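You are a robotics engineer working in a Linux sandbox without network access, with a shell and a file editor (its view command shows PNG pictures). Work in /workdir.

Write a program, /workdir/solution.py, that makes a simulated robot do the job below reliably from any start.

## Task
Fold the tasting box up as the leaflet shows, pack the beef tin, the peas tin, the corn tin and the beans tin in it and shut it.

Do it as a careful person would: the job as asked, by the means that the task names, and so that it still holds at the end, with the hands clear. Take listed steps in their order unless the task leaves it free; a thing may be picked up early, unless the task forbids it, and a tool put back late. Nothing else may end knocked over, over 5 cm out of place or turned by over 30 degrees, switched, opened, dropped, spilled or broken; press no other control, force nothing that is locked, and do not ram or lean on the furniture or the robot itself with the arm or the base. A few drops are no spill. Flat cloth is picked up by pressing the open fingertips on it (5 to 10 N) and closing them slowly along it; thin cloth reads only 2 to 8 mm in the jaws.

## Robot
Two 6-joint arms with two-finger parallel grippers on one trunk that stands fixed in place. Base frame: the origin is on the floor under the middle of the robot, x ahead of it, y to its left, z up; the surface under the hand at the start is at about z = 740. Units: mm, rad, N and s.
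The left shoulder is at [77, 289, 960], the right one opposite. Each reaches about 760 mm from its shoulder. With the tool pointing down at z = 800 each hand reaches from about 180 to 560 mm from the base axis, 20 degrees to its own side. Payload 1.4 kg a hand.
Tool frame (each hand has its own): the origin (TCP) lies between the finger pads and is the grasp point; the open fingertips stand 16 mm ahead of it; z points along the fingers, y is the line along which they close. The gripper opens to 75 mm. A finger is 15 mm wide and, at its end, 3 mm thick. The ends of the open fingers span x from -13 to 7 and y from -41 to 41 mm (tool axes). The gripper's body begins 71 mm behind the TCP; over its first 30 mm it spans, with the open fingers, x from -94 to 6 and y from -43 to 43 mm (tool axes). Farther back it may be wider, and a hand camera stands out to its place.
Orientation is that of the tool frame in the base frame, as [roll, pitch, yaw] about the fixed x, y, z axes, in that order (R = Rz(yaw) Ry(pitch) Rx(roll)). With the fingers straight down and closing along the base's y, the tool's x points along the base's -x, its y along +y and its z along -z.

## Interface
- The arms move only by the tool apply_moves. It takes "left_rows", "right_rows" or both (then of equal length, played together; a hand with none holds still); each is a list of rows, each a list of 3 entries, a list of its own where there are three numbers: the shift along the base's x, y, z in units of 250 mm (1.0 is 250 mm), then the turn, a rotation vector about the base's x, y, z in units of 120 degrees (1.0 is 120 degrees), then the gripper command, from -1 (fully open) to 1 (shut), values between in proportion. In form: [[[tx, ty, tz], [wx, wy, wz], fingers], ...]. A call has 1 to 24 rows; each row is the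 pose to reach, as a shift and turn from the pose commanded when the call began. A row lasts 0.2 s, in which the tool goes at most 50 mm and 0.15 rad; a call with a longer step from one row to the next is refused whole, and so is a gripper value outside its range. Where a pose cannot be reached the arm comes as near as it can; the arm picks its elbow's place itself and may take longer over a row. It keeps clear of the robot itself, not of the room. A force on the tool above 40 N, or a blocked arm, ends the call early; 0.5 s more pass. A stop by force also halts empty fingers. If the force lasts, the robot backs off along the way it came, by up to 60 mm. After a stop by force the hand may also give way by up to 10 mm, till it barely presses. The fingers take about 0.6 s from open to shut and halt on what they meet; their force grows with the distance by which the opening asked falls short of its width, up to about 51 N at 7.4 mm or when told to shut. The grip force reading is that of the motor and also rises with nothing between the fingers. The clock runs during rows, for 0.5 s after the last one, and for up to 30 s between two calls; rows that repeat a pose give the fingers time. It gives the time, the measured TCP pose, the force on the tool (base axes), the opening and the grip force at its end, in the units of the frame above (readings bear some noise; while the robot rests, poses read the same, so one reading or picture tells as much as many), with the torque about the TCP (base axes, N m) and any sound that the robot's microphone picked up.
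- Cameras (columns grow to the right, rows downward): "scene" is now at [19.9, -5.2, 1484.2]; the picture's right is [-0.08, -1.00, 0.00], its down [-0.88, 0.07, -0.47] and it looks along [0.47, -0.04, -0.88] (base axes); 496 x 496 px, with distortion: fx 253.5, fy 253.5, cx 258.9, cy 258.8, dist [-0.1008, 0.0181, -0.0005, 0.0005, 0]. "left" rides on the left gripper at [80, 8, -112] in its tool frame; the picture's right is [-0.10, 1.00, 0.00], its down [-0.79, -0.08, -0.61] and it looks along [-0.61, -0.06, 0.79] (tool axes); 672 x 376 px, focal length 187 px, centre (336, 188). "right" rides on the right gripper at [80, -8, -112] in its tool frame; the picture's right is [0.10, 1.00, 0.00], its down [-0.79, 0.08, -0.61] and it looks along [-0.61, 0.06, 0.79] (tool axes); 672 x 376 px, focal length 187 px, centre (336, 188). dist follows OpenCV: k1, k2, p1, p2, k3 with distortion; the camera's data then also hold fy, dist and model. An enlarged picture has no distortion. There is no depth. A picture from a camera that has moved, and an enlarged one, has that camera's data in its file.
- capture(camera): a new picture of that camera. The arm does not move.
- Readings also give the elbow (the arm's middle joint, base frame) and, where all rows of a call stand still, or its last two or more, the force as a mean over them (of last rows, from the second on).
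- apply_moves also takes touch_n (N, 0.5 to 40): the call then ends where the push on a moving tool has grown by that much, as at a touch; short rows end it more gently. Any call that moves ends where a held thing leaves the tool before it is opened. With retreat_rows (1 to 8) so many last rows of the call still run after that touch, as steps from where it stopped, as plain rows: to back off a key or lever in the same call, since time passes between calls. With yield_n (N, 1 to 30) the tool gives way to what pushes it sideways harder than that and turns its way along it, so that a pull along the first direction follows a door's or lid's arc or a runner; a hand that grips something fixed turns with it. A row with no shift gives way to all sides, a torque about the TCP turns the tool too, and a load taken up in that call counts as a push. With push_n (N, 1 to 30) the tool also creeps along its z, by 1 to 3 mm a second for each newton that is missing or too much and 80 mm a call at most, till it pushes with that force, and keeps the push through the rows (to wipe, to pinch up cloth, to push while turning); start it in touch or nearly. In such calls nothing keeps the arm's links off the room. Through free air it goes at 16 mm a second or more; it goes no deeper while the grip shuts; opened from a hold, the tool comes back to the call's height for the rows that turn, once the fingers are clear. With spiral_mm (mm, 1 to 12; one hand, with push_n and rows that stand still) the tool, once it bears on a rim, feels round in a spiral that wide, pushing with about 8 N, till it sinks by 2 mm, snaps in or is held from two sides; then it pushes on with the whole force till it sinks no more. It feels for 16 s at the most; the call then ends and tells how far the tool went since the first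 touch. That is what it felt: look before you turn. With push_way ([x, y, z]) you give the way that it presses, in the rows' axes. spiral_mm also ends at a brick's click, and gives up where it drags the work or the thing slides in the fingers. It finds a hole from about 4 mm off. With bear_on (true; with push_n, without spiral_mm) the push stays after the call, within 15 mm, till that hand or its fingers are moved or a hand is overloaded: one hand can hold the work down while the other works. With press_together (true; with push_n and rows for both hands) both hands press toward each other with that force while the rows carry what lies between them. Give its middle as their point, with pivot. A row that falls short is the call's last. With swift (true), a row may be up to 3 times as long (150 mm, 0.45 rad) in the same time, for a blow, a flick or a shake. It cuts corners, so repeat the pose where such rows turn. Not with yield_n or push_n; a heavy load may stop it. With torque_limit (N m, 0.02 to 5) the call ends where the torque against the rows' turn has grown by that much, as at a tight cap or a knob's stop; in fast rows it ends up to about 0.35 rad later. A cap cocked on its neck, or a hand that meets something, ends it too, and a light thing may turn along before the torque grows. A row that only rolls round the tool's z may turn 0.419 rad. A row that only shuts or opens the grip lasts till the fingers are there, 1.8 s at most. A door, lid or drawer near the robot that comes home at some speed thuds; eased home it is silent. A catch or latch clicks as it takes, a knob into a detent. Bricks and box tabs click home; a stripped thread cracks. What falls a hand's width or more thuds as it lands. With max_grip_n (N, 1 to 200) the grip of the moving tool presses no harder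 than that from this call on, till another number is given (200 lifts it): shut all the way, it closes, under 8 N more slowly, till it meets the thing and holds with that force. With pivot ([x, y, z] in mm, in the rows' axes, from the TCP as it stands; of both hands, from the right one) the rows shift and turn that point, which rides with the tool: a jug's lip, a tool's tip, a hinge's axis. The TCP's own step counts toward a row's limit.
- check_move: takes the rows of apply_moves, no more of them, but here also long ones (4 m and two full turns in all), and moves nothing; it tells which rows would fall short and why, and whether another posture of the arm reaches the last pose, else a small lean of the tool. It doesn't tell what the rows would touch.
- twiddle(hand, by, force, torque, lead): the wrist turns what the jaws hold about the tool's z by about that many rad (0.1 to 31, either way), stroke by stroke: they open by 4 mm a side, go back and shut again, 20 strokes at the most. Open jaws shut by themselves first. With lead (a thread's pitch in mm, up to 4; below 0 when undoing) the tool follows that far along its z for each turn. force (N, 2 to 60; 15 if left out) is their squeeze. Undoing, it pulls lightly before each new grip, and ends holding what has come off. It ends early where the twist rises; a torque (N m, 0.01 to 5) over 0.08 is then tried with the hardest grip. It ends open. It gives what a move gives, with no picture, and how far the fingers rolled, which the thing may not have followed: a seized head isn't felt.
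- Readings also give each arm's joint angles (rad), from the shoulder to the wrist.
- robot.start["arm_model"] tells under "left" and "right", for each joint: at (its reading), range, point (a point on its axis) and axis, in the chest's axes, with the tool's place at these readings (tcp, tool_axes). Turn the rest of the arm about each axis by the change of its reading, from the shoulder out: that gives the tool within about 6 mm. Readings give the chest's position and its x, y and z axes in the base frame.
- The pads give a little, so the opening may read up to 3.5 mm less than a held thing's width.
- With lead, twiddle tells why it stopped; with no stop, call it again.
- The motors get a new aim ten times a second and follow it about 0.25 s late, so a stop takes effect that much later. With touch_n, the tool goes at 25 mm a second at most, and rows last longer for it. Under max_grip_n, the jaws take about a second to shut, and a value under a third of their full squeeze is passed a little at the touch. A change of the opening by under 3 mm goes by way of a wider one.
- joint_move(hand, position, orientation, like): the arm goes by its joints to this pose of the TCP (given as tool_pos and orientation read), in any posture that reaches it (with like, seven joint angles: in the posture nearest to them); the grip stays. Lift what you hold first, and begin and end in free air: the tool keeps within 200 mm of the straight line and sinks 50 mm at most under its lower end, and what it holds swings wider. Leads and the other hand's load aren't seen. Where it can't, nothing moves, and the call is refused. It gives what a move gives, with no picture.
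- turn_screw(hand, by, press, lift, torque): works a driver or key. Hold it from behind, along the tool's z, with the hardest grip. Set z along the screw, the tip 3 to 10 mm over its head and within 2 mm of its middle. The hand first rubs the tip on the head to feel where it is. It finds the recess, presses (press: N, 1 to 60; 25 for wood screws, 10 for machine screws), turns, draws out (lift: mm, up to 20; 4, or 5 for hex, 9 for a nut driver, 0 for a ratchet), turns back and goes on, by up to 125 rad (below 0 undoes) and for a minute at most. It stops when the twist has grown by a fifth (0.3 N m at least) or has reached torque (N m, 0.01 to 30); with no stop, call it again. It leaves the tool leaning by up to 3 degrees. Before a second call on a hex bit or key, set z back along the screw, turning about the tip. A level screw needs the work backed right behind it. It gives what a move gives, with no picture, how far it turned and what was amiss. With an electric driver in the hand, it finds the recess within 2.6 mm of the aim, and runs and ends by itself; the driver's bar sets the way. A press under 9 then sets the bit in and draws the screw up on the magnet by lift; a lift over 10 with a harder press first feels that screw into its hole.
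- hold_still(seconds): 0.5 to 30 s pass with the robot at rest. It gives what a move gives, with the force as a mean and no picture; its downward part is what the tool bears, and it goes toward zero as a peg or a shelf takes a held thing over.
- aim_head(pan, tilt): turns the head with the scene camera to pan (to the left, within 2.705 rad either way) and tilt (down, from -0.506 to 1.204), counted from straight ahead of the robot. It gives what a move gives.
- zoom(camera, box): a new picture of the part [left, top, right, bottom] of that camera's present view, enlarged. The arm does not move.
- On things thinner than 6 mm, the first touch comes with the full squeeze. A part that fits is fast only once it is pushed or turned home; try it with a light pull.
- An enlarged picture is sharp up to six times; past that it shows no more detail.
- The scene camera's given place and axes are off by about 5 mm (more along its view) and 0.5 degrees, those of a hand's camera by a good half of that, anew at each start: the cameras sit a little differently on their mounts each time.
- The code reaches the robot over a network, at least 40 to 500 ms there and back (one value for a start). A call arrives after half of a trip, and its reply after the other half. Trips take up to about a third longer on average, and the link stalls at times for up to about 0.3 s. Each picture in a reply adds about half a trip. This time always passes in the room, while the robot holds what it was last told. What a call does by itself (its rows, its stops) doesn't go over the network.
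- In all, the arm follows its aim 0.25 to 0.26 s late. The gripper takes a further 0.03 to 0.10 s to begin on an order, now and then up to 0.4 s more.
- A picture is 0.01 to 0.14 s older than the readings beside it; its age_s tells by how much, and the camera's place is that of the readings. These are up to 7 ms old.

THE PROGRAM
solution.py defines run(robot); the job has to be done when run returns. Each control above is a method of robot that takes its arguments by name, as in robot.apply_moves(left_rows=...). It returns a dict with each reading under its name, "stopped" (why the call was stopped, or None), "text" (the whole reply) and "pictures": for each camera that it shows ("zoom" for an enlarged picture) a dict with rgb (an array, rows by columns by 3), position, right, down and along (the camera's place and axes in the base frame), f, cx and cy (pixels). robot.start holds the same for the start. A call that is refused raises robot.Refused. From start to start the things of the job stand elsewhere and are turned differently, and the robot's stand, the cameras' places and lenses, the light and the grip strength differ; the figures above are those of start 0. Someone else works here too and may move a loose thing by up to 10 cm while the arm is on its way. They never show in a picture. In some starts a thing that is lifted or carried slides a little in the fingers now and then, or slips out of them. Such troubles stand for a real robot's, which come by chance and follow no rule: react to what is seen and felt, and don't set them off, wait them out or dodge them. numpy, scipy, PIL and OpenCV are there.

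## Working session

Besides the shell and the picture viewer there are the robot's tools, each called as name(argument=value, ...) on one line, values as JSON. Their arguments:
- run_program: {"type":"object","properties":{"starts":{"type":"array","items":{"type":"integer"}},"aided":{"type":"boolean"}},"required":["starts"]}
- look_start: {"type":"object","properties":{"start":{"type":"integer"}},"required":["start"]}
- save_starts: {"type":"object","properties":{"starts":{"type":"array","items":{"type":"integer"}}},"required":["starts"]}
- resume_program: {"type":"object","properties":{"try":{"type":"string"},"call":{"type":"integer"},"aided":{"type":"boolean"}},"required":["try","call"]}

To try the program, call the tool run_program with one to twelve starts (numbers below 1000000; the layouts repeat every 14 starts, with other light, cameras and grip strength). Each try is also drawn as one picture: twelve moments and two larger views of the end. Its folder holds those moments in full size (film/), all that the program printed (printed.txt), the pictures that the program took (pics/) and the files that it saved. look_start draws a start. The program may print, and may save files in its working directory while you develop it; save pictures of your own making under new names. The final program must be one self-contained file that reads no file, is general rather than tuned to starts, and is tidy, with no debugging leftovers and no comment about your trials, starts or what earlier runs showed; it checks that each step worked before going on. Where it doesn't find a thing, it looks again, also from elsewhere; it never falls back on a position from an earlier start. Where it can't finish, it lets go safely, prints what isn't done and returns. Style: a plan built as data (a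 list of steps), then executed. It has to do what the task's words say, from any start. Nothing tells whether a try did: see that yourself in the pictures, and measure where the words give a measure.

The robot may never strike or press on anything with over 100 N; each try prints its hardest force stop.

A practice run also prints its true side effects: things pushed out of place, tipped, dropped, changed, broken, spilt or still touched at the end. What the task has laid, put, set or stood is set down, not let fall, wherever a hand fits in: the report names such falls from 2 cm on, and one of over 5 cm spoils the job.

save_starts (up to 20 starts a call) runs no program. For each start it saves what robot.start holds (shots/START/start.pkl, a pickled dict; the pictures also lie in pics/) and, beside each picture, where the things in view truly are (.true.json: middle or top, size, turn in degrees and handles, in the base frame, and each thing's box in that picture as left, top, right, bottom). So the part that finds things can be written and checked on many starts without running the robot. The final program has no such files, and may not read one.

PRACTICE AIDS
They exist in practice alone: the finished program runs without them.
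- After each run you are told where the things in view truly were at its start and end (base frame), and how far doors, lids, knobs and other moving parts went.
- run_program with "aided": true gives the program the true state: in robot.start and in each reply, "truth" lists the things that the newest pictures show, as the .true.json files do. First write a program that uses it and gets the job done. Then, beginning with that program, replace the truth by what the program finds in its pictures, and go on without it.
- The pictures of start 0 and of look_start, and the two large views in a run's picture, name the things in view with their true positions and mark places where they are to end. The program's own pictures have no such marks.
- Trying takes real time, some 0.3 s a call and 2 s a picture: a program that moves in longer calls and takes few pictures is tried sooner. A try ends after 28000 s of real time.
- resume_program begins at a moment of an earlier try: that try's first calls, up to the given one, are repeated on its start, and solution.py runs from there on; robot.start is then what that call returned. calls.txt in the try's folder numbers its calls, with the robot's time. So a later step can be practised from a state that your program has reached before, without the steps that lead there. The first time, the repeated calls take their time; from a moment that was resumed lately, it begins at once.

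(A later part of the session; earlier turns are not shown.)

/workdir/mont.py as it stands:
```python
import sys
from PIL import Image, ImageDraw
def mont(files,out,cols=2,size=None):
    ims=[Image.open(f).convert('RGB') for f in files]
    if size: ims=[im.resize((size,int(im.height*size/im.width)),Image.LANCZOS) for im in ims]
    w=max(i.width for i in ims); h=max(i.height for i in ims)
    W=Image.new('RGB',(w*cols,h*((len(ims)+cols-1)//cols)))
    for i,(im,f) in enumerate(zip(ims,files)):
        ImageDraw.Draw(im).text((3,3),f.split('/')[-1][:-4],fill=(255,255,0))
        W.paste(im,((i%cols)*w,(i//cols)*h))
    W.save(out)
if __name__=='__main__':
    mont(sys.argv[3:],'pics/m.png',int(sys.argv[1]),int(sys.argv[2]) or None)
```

View /workdir/pics/m.png

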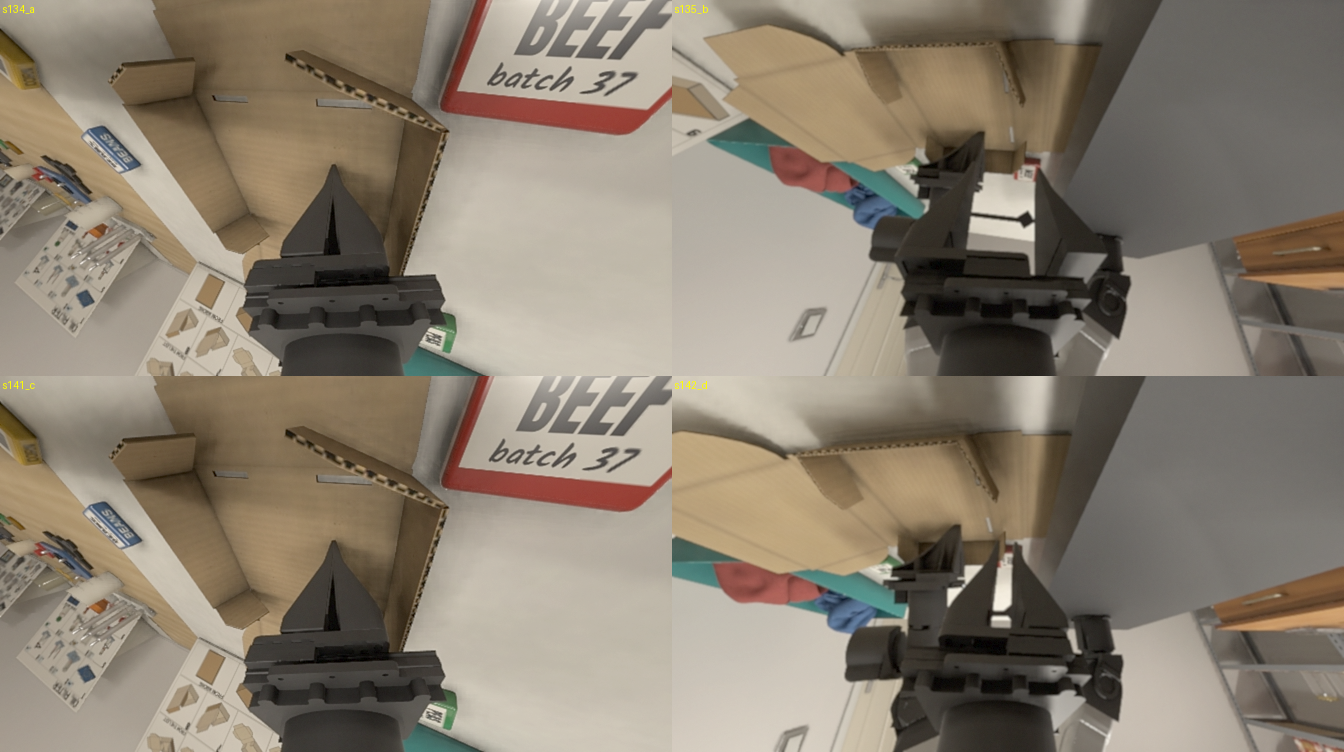

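```bash
cd /workdir && ls && cat mk.sh last.sh
```

```text
__pycache__
an1.py
an2.py
an3.py
an4.py
an5.py
an6.py
an7.py
an8.py
cal10.py
cal_016_start10.pkl
cal_016_start5.pkl
chk.py
e1.py
e10.py
e11.py
e2.py
e3.py
e4.py
e5.py
e6.py
e7.py
e8.py
e9.py
geo.py
kin.py
last.sh
lib.py
lib2.py
mk.sh
mkcal.py
model.py
mont.py
outl.py
pics
plot.py
rect.py
runs
shots
solution.py
st.py
st2.py
start0
t1.py
t2.py
t3.py
top.py
#!/bin/bash
cd /workdir; cat cal10.py lib2.py "$@" > solution.py; python3 -m py_compile solution.py
#!/bin/bash
# last.sh [cols size] : log of the newest run + montage of its snaps
cd /workdir; d=$(ls -d runs/* | sort -V | tail -1); echo $d; cat $d/log.txt 2>/dev/null
ls $d/s[0-9]*.png >/dev/null 2>&1 && python3 mont.py ${1:-3} ${2:-0} $d/s[0-9]*.png
exit 0
```

```bash
cd /workdir && cat lib2.py && cat st2.py && cat e11.py && cat cal10.py
```

```text
import numpy as np, cv2, time, pickle
from PIL import Image
from scipy.spatial.transform import Rotation as Ro
np.set_printoptions(precision=1, suppress=True, linewidth=200)
LOG=open("log.txt","w")
def log(*a): print(*a,file=LOG,flush=True)
HANDS=("left","right")
def unit(v): v=np.array(v,float); return v/np.linalg.norm(v)
def frame(z,x):
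    z=unit(z); x=np.array(x,float); x=unit(x-z*(x@z)); return np.array([x,np.cross(z,x),z]).T
def rot(axis,deg): return Ro.from_rotvec(unit(axis)*np.radians(deg)).as_matrix()
def rv(R): return Ro.from_matrix(R).as_rotvec()
def proj(p,X):
    d=np.asarray(X,float)-p['position']; z=d@p['along']; x=(d@p['right'])/z; y=(d@p['down'])/z
    if 'dist' in p:
        k1,k2,p1,p2,k3=p['dist']; r=x*x+y*y; s=1+k1*r+k2*r*r+k3*r**3
        x,y=x*s+2*p1*x*y+p2*(r+2*x*x), y*s+p1*(r+2*y*y)+2*p2*x*y
    return np.stack([p['cx']+p['f']*x, p['cy']+p.get('fy',p['f'])*y],-1)
JOINTS=[0,1,3,4,5,6]
def spin(a,t):
    K=np.array([[0,-a[2],a[1]],[a[2],0,-a[0]],[-a[1],a[0],0]]); return np.eye(3)+np.sin(t)*K+(1-np.cos(t))*K@K
class Arm:
    def __init__(s,m,chest=(0,0,960.)):
        s.at=np.array(m["at"])[JOINTS]; s.range=np.array(m["range"])[JOINTS]
        s.pt=np.array(m["point"])[JOINTS]+chest; s.ax=np.array([unit(a) for a in np.array(m["axis"])[JOINTS]])
        s.tcp=np.array(m["tcp"])+chest; s.R=Ro.from_matrix(np.array(m["tool_axes"]).T).as_matrix()
    def chain(s,q):
        R=np.eye(3); t=np.zeros(3); P=[]; A=[]
        for i in range(6):
            P.append(R@s.pt[i]+t); A.append(R@s.ax[i]); D=spin(A[-1],q[i]-s.at[i]); t=P[-1]+D@(t-P[-1]); R=D@R
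        return R@s.tcp+t,R@s.R,np.array(P),np.array(A)
    def fk(s,q): return s.chain(q)[:2]
    def jac(s,q,at=None):
        p,R,P,A=s.chain(q); return np.vstack([np.cross(A,(p if at is None else at)-P).T,A.T])
    def ik(s,p,R,q=None,n=40,margin=0.0):
        q=np.array([0.4,0.8,1.4,0.9,1.57,0.4] if q is None else q,float); w=np.array([1,1,1,200,200,200.])
        for _ in range(n):
            p0,R0,P,A=s.chain(q); e=np.r_[p-p0,rv(R@R0.T)]*w
            if np.linalg.norm(e)<0.02: break
            J=np.vstack([np.cross(A,p0-P).T,A.T])*w[:,None]
            d=np.linalg.solve(J.T@J+30*np.eye(6),J.T@e); d*=min(1,0.4/np.abs(d).max())
            q=np.clip(q+d,s.range[:,0]+margin,s.range[:,1]-margin)
        return q,np.linalg.norm(e)

SIDE={"left":-1,"right":1}; OTHER={"left":"right","right":"left"}
def way(h,tip,z,x,op=0,f=None):
    """box-frame way point given for the right hand, mirrored for the left; f: direction in which the finger lies whose inner face is at tip"""
    m=np.array([SIDE[h],1,1.]); R=frame(m*z,m*x); p=m*tip
    if f is not None: p=p-R[:,1]*np.sign(R[:,1]@(m*f))*op/2
    return p,R,op
class Bot:
    def __init__(s,robot):
        s.robot=robot; s.r=robot.start; s.scene=None
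        s.arm={h:Arm(CAL['model'][h]) for h in HANDS}; s.off={h:np.array(CAL[h]) for h in HANDS}
        s.truth={}; s.note(s.r); s.n=0; s.O=np.zeros(3); s.B=np.eye(3); s.rec=[]
        s.cmd={}; s.aim={}; s.op={h:min(75,s.r[h+"_opening"]) for h in HANDS}
        for h in HANDS: s.sync(h)
    def sync(s,h): s.cmd[h]=s.read(h); s.aim[h]=s.true(h)
    def note(s,r):
        if "time" in r and "left_tool_pos" in r: s.r=r
        for t in r.get("truth",[]) or []: s.truth[t["name"].replace("tasting box ","")]=t
        s.seen=[t["name"].replace("tasting box ","") for t in r.get("truth",[]) or []]
        return r
    def boxframe(s):
        b=s.truth["tasting box"]; s.O=np.array([b["centre"][0],b["centre"][1],740.]); s.B=rot([0,0,1],b["yaw"])
    def W(s,*a): return s.O+s.B@np.array(a,float).ravel()
    def loc(s,p): return s.B.T@(p-s.O)
    def q(s,h): return np.array(s.r[h+"_joint angles"])[JOINTS]
    def read(s,h): return np.array(s.r[h+"_tool_pos"],float), Ro.from_euler('xyz',s.r[h+"_orientation"]).as_matrix()
    def true(s,h):
        """true tip and axes, base frame"""
        p,R=s.read(h); q=s.q(h); p0,R0=s.arm[h].fk(q); p1,R1=s.arm[h].fk(q+s.off[h]); R=R1@R0.T@R
        return p+p1-p0+16*R[:,2],R
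    def toread(s,h,tip,R,q):
        p=tip-16*R[:,2]; q,err=s.arm[h].ik(p,R,q); p0,R0=s.arm[h].fk(q); p1,R1=s.arm[h].fk(q-s.off[h])
        return p+p1-p0,R1@R0.T@R,q,err
    def angles(s):
        ab=lambda n:''.join(w[0] for w in n.split()).upper() if n not in("lid",) else "LID"
        b=s.truth.get("tasting box")
        return " ".join("%s=%.0f"%(ab(n),t["now"]) for n,t in sorted(s.truth.items()) if "now" in t and n in s.seen and abs(t["now"])>0.6 and (not s.only or ab(n) in s.only))+(" box%s y%.0f t%s"%(s.loc(np.array(b["centre"])).round().astype(int),b["yaw"],b["tilt"]) if b else "")
    only=None; verbose=False
    def show(s,tag,hands=()):
        o="[%d] %s:"%(s.n,tag); I=lambda a:str(np.round(a).astype(int).tolist()).replace(" ","")
        for h in ([hands] if isinstance(hands,str) else hands):
            p,R=s.true(h); o+=" %s p%s e%s F%s o%.0f"%(h[0],I(s.loc(p)),I(s.B.T@(p-s.aim[h][0])),I(s.B.T@np.array(s.r[h+"_force"])),s.r[h+"_opening"])
        log(o,"|",s.angles(),("STOP "+str(s.r["stopped"])[8:70]) if s.r.get("stopped") else "", s.r.get("sound","") )
    def call(s,name,**kw):
        s.n+=1
        return s.note(getattr(s.robot,name)(**kw))
    def solve(s,h,w):
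        return min((s.arm[h].ik(w[0]-16*w[1][:,2],w[1],[.6,.7,1.6,.6,1.57,q6],n=50) for q6 in(-1.2,1.2)),key=lambda t:t[1])[0]
    def path(s,h,a,c):
        w=rv(c[1]@a[1].T)
        if np.linalg.norm(w)<1: return (lambda t:Ro.from_rotvec(w*t).as_matrix()@a[1]),np.linalg.norm(w)
        q0,q1=s.solve(h,a),s.solve(h,c); Rs=[s.arm[h].fk(q0+(q1-q0)*t)[1] for t in np.linspace(0,1,13)]; Rs[0]=a[1]; Rs[-1]=c[1]
        from scipy.spatial.transform import Slerp
        f=Slerp(np.linspace(0,1,13),Ro.from_matrix(Rs))
        return (lambda t:f(min(t,1)).as_matrix()),12*max(np.linalg.norm(rv(B@A.T)) for A,B in zip(Rs,Rs[1:]))
    def go(s,h=None,w=None,step=40,turn=0.13,rest=0,base=False,ways=None,**kw):
        ways=ways or {h:w}
        ways={h:[(t[0],t[1],t[2]) if base else (s.W(t[0]),s.B@t[1],t[2]) for t in (w if isinstance(w,list) else [w])] for h,w in ways.items()}
        n=max(len(w) for w in ways.values()); cur={h:(*s.aim[h],s.op[h]) for h in ways}; rows={h:[] for h in ways}
        for i in range(n):
            nxt={h:w[min(i,len(w)-1)] for h,w in ways.items()}
            paths={h:s.path(h,cur[h],nxt[h]) for h in ways}
            m=max(max(np.linalg.norm(nxt[h][0]-cur[h][0])/step,paths[h][1]/turn) for h in ways)
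            m=max(1,int(np.ceil(m-1e-6)))
            for h in ways:
                (p0,R0,g0),(p1,R1,g1)=cur[h],nxt[h]
                for k in range(1,m+1): rows[h].append((p0+(p1-p0)*k/m,paths[h][0](k/m),g0+(g1-g0)*k/m))
            cur=nxt
        rd={}
        for h in ways:
            rows[h]+=[rows[h][-1]]*rest; q=s.q(h); rd[h]=[]; worst=0
            for p,R,g in rows[h]:
                p1,R1,q,err=s.toread(h,p,R,q); rd[h].append((p1,R1,g)); worst=max(worst,err)
                if np.minimum(q-s.arm[h].range[:,0],s.arm[h].range[:,1]-q).min()<.05: worst=max(worst,2.5)
            if worst>2: log("   ik",h,"%.0f"%worst,q)
            assert worst<60
        for a in range(0,len(rd[h]),24):
            args={h+"_rows":[[((p-s.cmd[h][0])/250).tolist(),(rv(R@s.cmd[h][1].T)/np.radians(120)).tolist(),float(np.clip(1-g/37.5,-1,1))] for p,R,g in rd[h][a:a+24]] for h in ways}
            r=s.call("apply_moves",**args,**kw)
            for h in ways:
                s.cmd[h]=rd[h][a:a+24][-1][:2]; s.aim[h]=rows[h][a:a+24][-1][:2]; s.op[h]=rows[h][a:a+24][-1][2]
            if s.verbose or max(np.linalg.norm(s.true(h)[0]-s.aim[h][0]) for h in ways)>55: log("   TEXT",s.n,r["text"][:r["text"].find("time")][:400].replace("\n"," "))
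            if r["stopped"]:
                for h in ways: s.sync(h)
                s.show("stopped",list(ways)); return r
        return r
    def here(s,h,d=(0,0,0),op=None): return s.loc(s.aim[h][0])+np.array(d)*[SIDE[h],1,1],s.B.T@s.aim[h][1],s.op[h] if op is None else op
    def resync(s,h):
        p,R=s.cmd[h]
        try: s.call("joint_move",hand=h,position=p.tolist(),orientation=Ro.from_matrix(R).as_euler('xyz').tolist())
        except s.robot.Refused as e: log("   resync refused",str(e)[:80]); a=s.aim[h]; s.sync(h); s.go(h,(*a,s.op[h]),base=True,rest=1)
    def hold(s,h,u,v,z=(-.5,0,-1),x=(0,-1,0),n=20,op=0):
        s.go(h,[way(h,(u,v,90),z,x,op),way(h,(u,v,6),z,x,op)],rest=1)
        s.go(h,s.here(h),rest=2,push_n=n,push_way=[0,0,-1],bear_on=True); s.sync(h)
    def unhold(s,h):
        s.go(h,s.here(h,(0,0,100))); s.resync(h)
    def look(s):
        s.scene=s.call("capture",camera="scene")["pictures"]["scene"]; s.boxframe()
    def snap(s,name,at=(0,0,0),half=50,cam="scene"):
        if cam=="scene":
            if s.scene is None: s.look()
            u,v=proj(s.scene,s.W(at)); r=s.call("zoom",camera="scene",box=[int(u-half),int(v-half),int(u+half),int(v+half)]); p=r["pictures"]["zoom"]
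        else: p=s.call("capture",camera=cam)["pictures"][cam]
        Image.fromarray((255*(p["rgb"]/255.)**0.7).astype(np.uint8)).save("s%03d_%s.png"%(s.n,name)); return p
    def park(s,hands=HANDS):
        s.go(ways={h:(np.array([330,-SIDE[h]*230,900.]),frame([0,SIDE[h]*.3,-1],[-1,0,0]),s.op[h]) for h in hands},base=True)
tn=lambda a:np.tan(np.radians(a)); sn=lambda a:np.sin(np.radians(a)); cs=lambda a:np.cos(np.radians(a))
def D(a): return np.array([-sn(a),cs(a),0])   # 0=+v, 90=-u
def back(w,d): return (w[0]-d*w[1][:,2],w[1],w[2])
def Z(tu,tv=0): return (-tn(tu),tn(tv),-1)
def err(b,h): return (b.B.T@(b.true(h)[0]-b.aim[h][0]))*[SIDE[h],1,1]
def tip(b,h): return b.loc(b.true(h)[0])*[SIDE[h],1,1]
def side_up(b,h):
    g=OTHER[h]; name=h+" side"; b.hold(g,30,-15,z=Z(22)); b.boxframe(); depth=64
    T=lambda r,w:way(h,(133.5+r,0,w),Z(21),(0,-1,0),75,(1,0,0))
    b.go(h,[T(12,90),T(10,10)])
    for k in range(6):
        b.go(h,[T(9,8),T(9,-2)],step=8)
        b.go(h,T(-depth,-2),step=6,push_n=4,push_way=[0,0,-1])
        for w in (8,15,21,27,33):
            b.go(h,T(-depth,w+2),step=3); b.show("lift %d"%w,h)
            if err(b,h)[0]<18: break
        if b.truth[name]["now"]>25: break
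        b.go(h,T(10,35)); b.resync(h); b.show("off")
    else: raise SystemExit
    b.go(h,[T(-20,44),T(0,50),T(6,80)]); b.resync(h); b.show("off")
    C=lambda u,w,t=37:way(h,(u,0,w),Z(t),(0,-1,0))
    b.go(h,C(160,80),rest=2); b.go(h,C(150,14)); b.boxframe()
    b.go(h,[C(115,16),C(100,27),C(80,35),C(58,30,25),C(50,22,20)],step=15,rest=1)
    for k in range(9):
        p=tip(b,h); a=np.degrees(np.arctan2(p[2]-1.5,p[0]-86.5))
        if a>153: break
        b.go(h,C(49-k*.6,19-2*k,20),step=4)
    b.show("press %.0f"%a,h)
    b.go(h,[C(60,36),C(80,50),C(120,80)]); b.show("off")
    b.unhold(g); b.park(); b.look()
def ears_in(b,h):
    g=OTHER[h]; b.hold(g,25,-15,z=Z(22)); b.boxframe()
    def E(sv,phi,r=42,w=22): return np.array([87-r*sn(phi),sv*(70.7+r*cs(phi)),w])
    F=lambda phi,tu,r=42:way(h,E(-1,phi,r),Z(tu,np.interp(phi,[10,70],[0,22])),D(315))
    b.go(h,[back(F(-50,30,46),90),F(-50,30,46)]); b.show("f0",h)
    b.go(h,[F(f,t) for f,t in((-20,30),(10,30),(40,26))],step=15); b.show("f40",h)
    b.go(h,[F(f,t) for f,t in((65,22),(90,18),(115,12),(132,8))],step=15,rest=1); b.show("f",h)
    b.go(h,[F(f,15) for f in(105,75,45)]); b.go(h,b.here(h,(35,0,80))); b.show("off")
    K=lambda phi,tu,op=65,r=42:way(h,E(1,phi,r),Z(tu),D(175),op,(-1,0,0))
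    b.go(h,[back(K(-55,28,20,44),90),K(-55,28,20,44)]); b.show("b0",h)
    b.go(h,[K(-20,28,20),K(10,26,30),K(40,18,50)],step=15); b.show("b40",h)
    N=lambda v,op:way(h,(88.5,v,20),Z(0),D(180),op,(1,0,0))
    b.go(h,[K(65,8),K(90,0,60),K(115,0,50),N(42,30)],step=15); b.show("b130",h)
    b.go(h,[N(38,18),N(36,7)],step=15,rest=3); b.show("b",h)
    b.go(h,[N(42,35),N(58,50),N(78,55)]); b.go(h,way(h,(105,65,90),Z(15),D(180),55,(1,0,0))); b.show("off")
    b.unhold(g); b.park(); b.look()
def front_lift(b):
    h="right"; g="left"; b.hold(g,35,-15,z=Z(22)); b.boxframe(); depth=55; b.only=["FW","WT","IW"]
    T=lambda r,w,t=18:way(h,(15,-171.5-r,w),Z(0,t),(1,0,0),75,(0,-1,0))
    b.go(h,[T(10,90),T(9,10)])
    for k in range(6):
        b.go(h,[T(8,8),T(8,-2)],step=8)
        b.go(h,T(-depth,-2),step=6,push_n=4,push_way=[0,0,-1])
        for w in (8,14,20,26,32,38,44,50):
            b.go(h,T(-depth-1.5*(97.5-np.sqrt(97.5**2-w*w)),w),step=3)
            if err(b,h)[1]>-12: break
        b.show("lift %d"%w,h); ok=err(b,h)[1]<-12
        b.go(h,[T(-10,50),T(4,45)]); b.resync(h); b.show("off",h); b.boxframe()
        if ok: break
    A=lambda th,r:(-97.5+r*cs(th),1.5+r*sn(th))
    b.go(h,T(4,7),rest=1); b.only=["FW","WT","IW","LS","RS","LFE","RFE"]
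    for th in (25,50,70):
        b.go(h,T(*A(th,76)),step=12); b.show("th%d"%th,h)
    b.go(h,[T(*A(60,85)),T(*A(40,100)),T(-10,110)]); b.show("off",h)
def roll(b):
    h="right"; b.boxframe(); b.only=["FW","WT","IW","LS","RS","LFE","RFE"]
    I=lambda v,w,t,op=0,lean=25:way(h,(20,v,w),Z(lean,t),(1,0,0),op,(0,1,0))
    b.go(h,[I(-150,110,15),I(-150,62,15)])
    b.go(h,[I(-120,70,15),I(-95,82,15),I(-75,85,15)],step=12); b.show("in",h)
    for ph in (20,40,60,80,100,115,130,145,160,175):
        v=-69+38*sn(ph); w=48+38*cs(ph)
        r=b.go(h,I(v,w,15 if ph<110 else 8,v+(80 if ph<110 else 76)),step=8,rest=1); b.show("ph%d"%ph,h)
        if r["stopped"]: break
        if ph==100: b.snap("a",cam="left"); b.snap("b",cam="right")
    b.snap("c",cam="left"); b.snap("d",cam="right")
def run(robot):
    b=Bot(robot); b.park(); b.look(); b.show("start")
    for h in ("right","left"): b.only=[h[0].upper()+k for k in("S","FE","BE")]; side_up(b,h)
    b.only=None; b.show("sides done")
    for h in ("right","left"): b.only=[h[0].upper()+k for k in("S","FE","BE")]; ears_in(b,h)
    b.only=None; b.show("ears done")
    front_lift(b); roll(b)
CAL={'model': {'left': {'at': [0.46775, 0.15202, 0.0, 1.53065, 1.45211, 1.57708, 0.45658], 'range': [[-2.58309, 3.01942], [-1.53589, 2.05949], [0.0, 0.0], [0.03491, 3.05433], [-1.53589, 1.53589], [0.03491, 3.10669], [-2.05949, 2.05949]], 'point': [[60.0, 300.0, -40.9], [77.8, 291.0, 0.0], [77.8, 291.0, 0.0], [113.5, 272.9, 261.0], [336.8, 160.2, 293.2], [372.5, 142.1, 219.5], [337.6, 160.0, 184.0]], 'axis': [[0.0, 0.0, -1.0], [0.4508, 0.8926, 0.0], [0.0, 0.0, 0.0], [0.4508, 0.8926, 0.0], [0.4508, 0.8926, 0.0], [0.8926, -0.4508, 0.0069], [-0.009, -0.0025, 1.0]], 'slides': [False, False, False, False, False, False, False], 'tcp': [294.8, 160.9, 52.6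], 'tool_axes': [[-0.9999, 0.011, -0.009], [0.011, 0.9999, 0.0026], [0.009, 0.0025, -1.0]]}, 'right': {'at': [0.38764, 0.39183, 0.0, 1.46014, 1.28247, 1.56242, 0.37909], 'range': [[-2.58309, 3.01942], [-1.53589, 2.05949], [0.0, 0.0], [0.03491, 3.05433], [-1.53589, 1.53589], [0.03491, 3.10669], [-2.05949, 2.05949]], 'point': [[60.0, -300.0, -40.9], [78.5, -292.4, 0.0], [78.5, -292.4, 0.0], [171.8, -254.3, 244.0], [405.2, -159.1, 233.7], [442.2, -144.0, 160.0], [405.8, -158.5, 124.4]], 'axis': [[0.0, 0.0, 1.0], [-0.378, 0.9258, 0.0], [0.0, 0.0, 0.0], [-0.378, 0.9258, 0.0], [-0.378, 0.9258, 0.0], [-0.9258, -0.378, -0.0073], [0.0036, 0.0105, -0.9999]], 'slides': [False, False, False, False, False, False, False], 'tcp': [362.3, -157.5, -6.8], 'tool_axes': [[-1.0, -0.0084, -0.0037], [-0.0085, 0.9999, 0.0105], [0.0036, 0.0105, -0.9999]]}}, 'left': [0.00305, 0.01458, -0.0137, 0.01547, 0.03235, 0.00234], 'right': [0.00833, 0.0101, -0.01288, 0.01313, 0.02619, 0.02829]}
```

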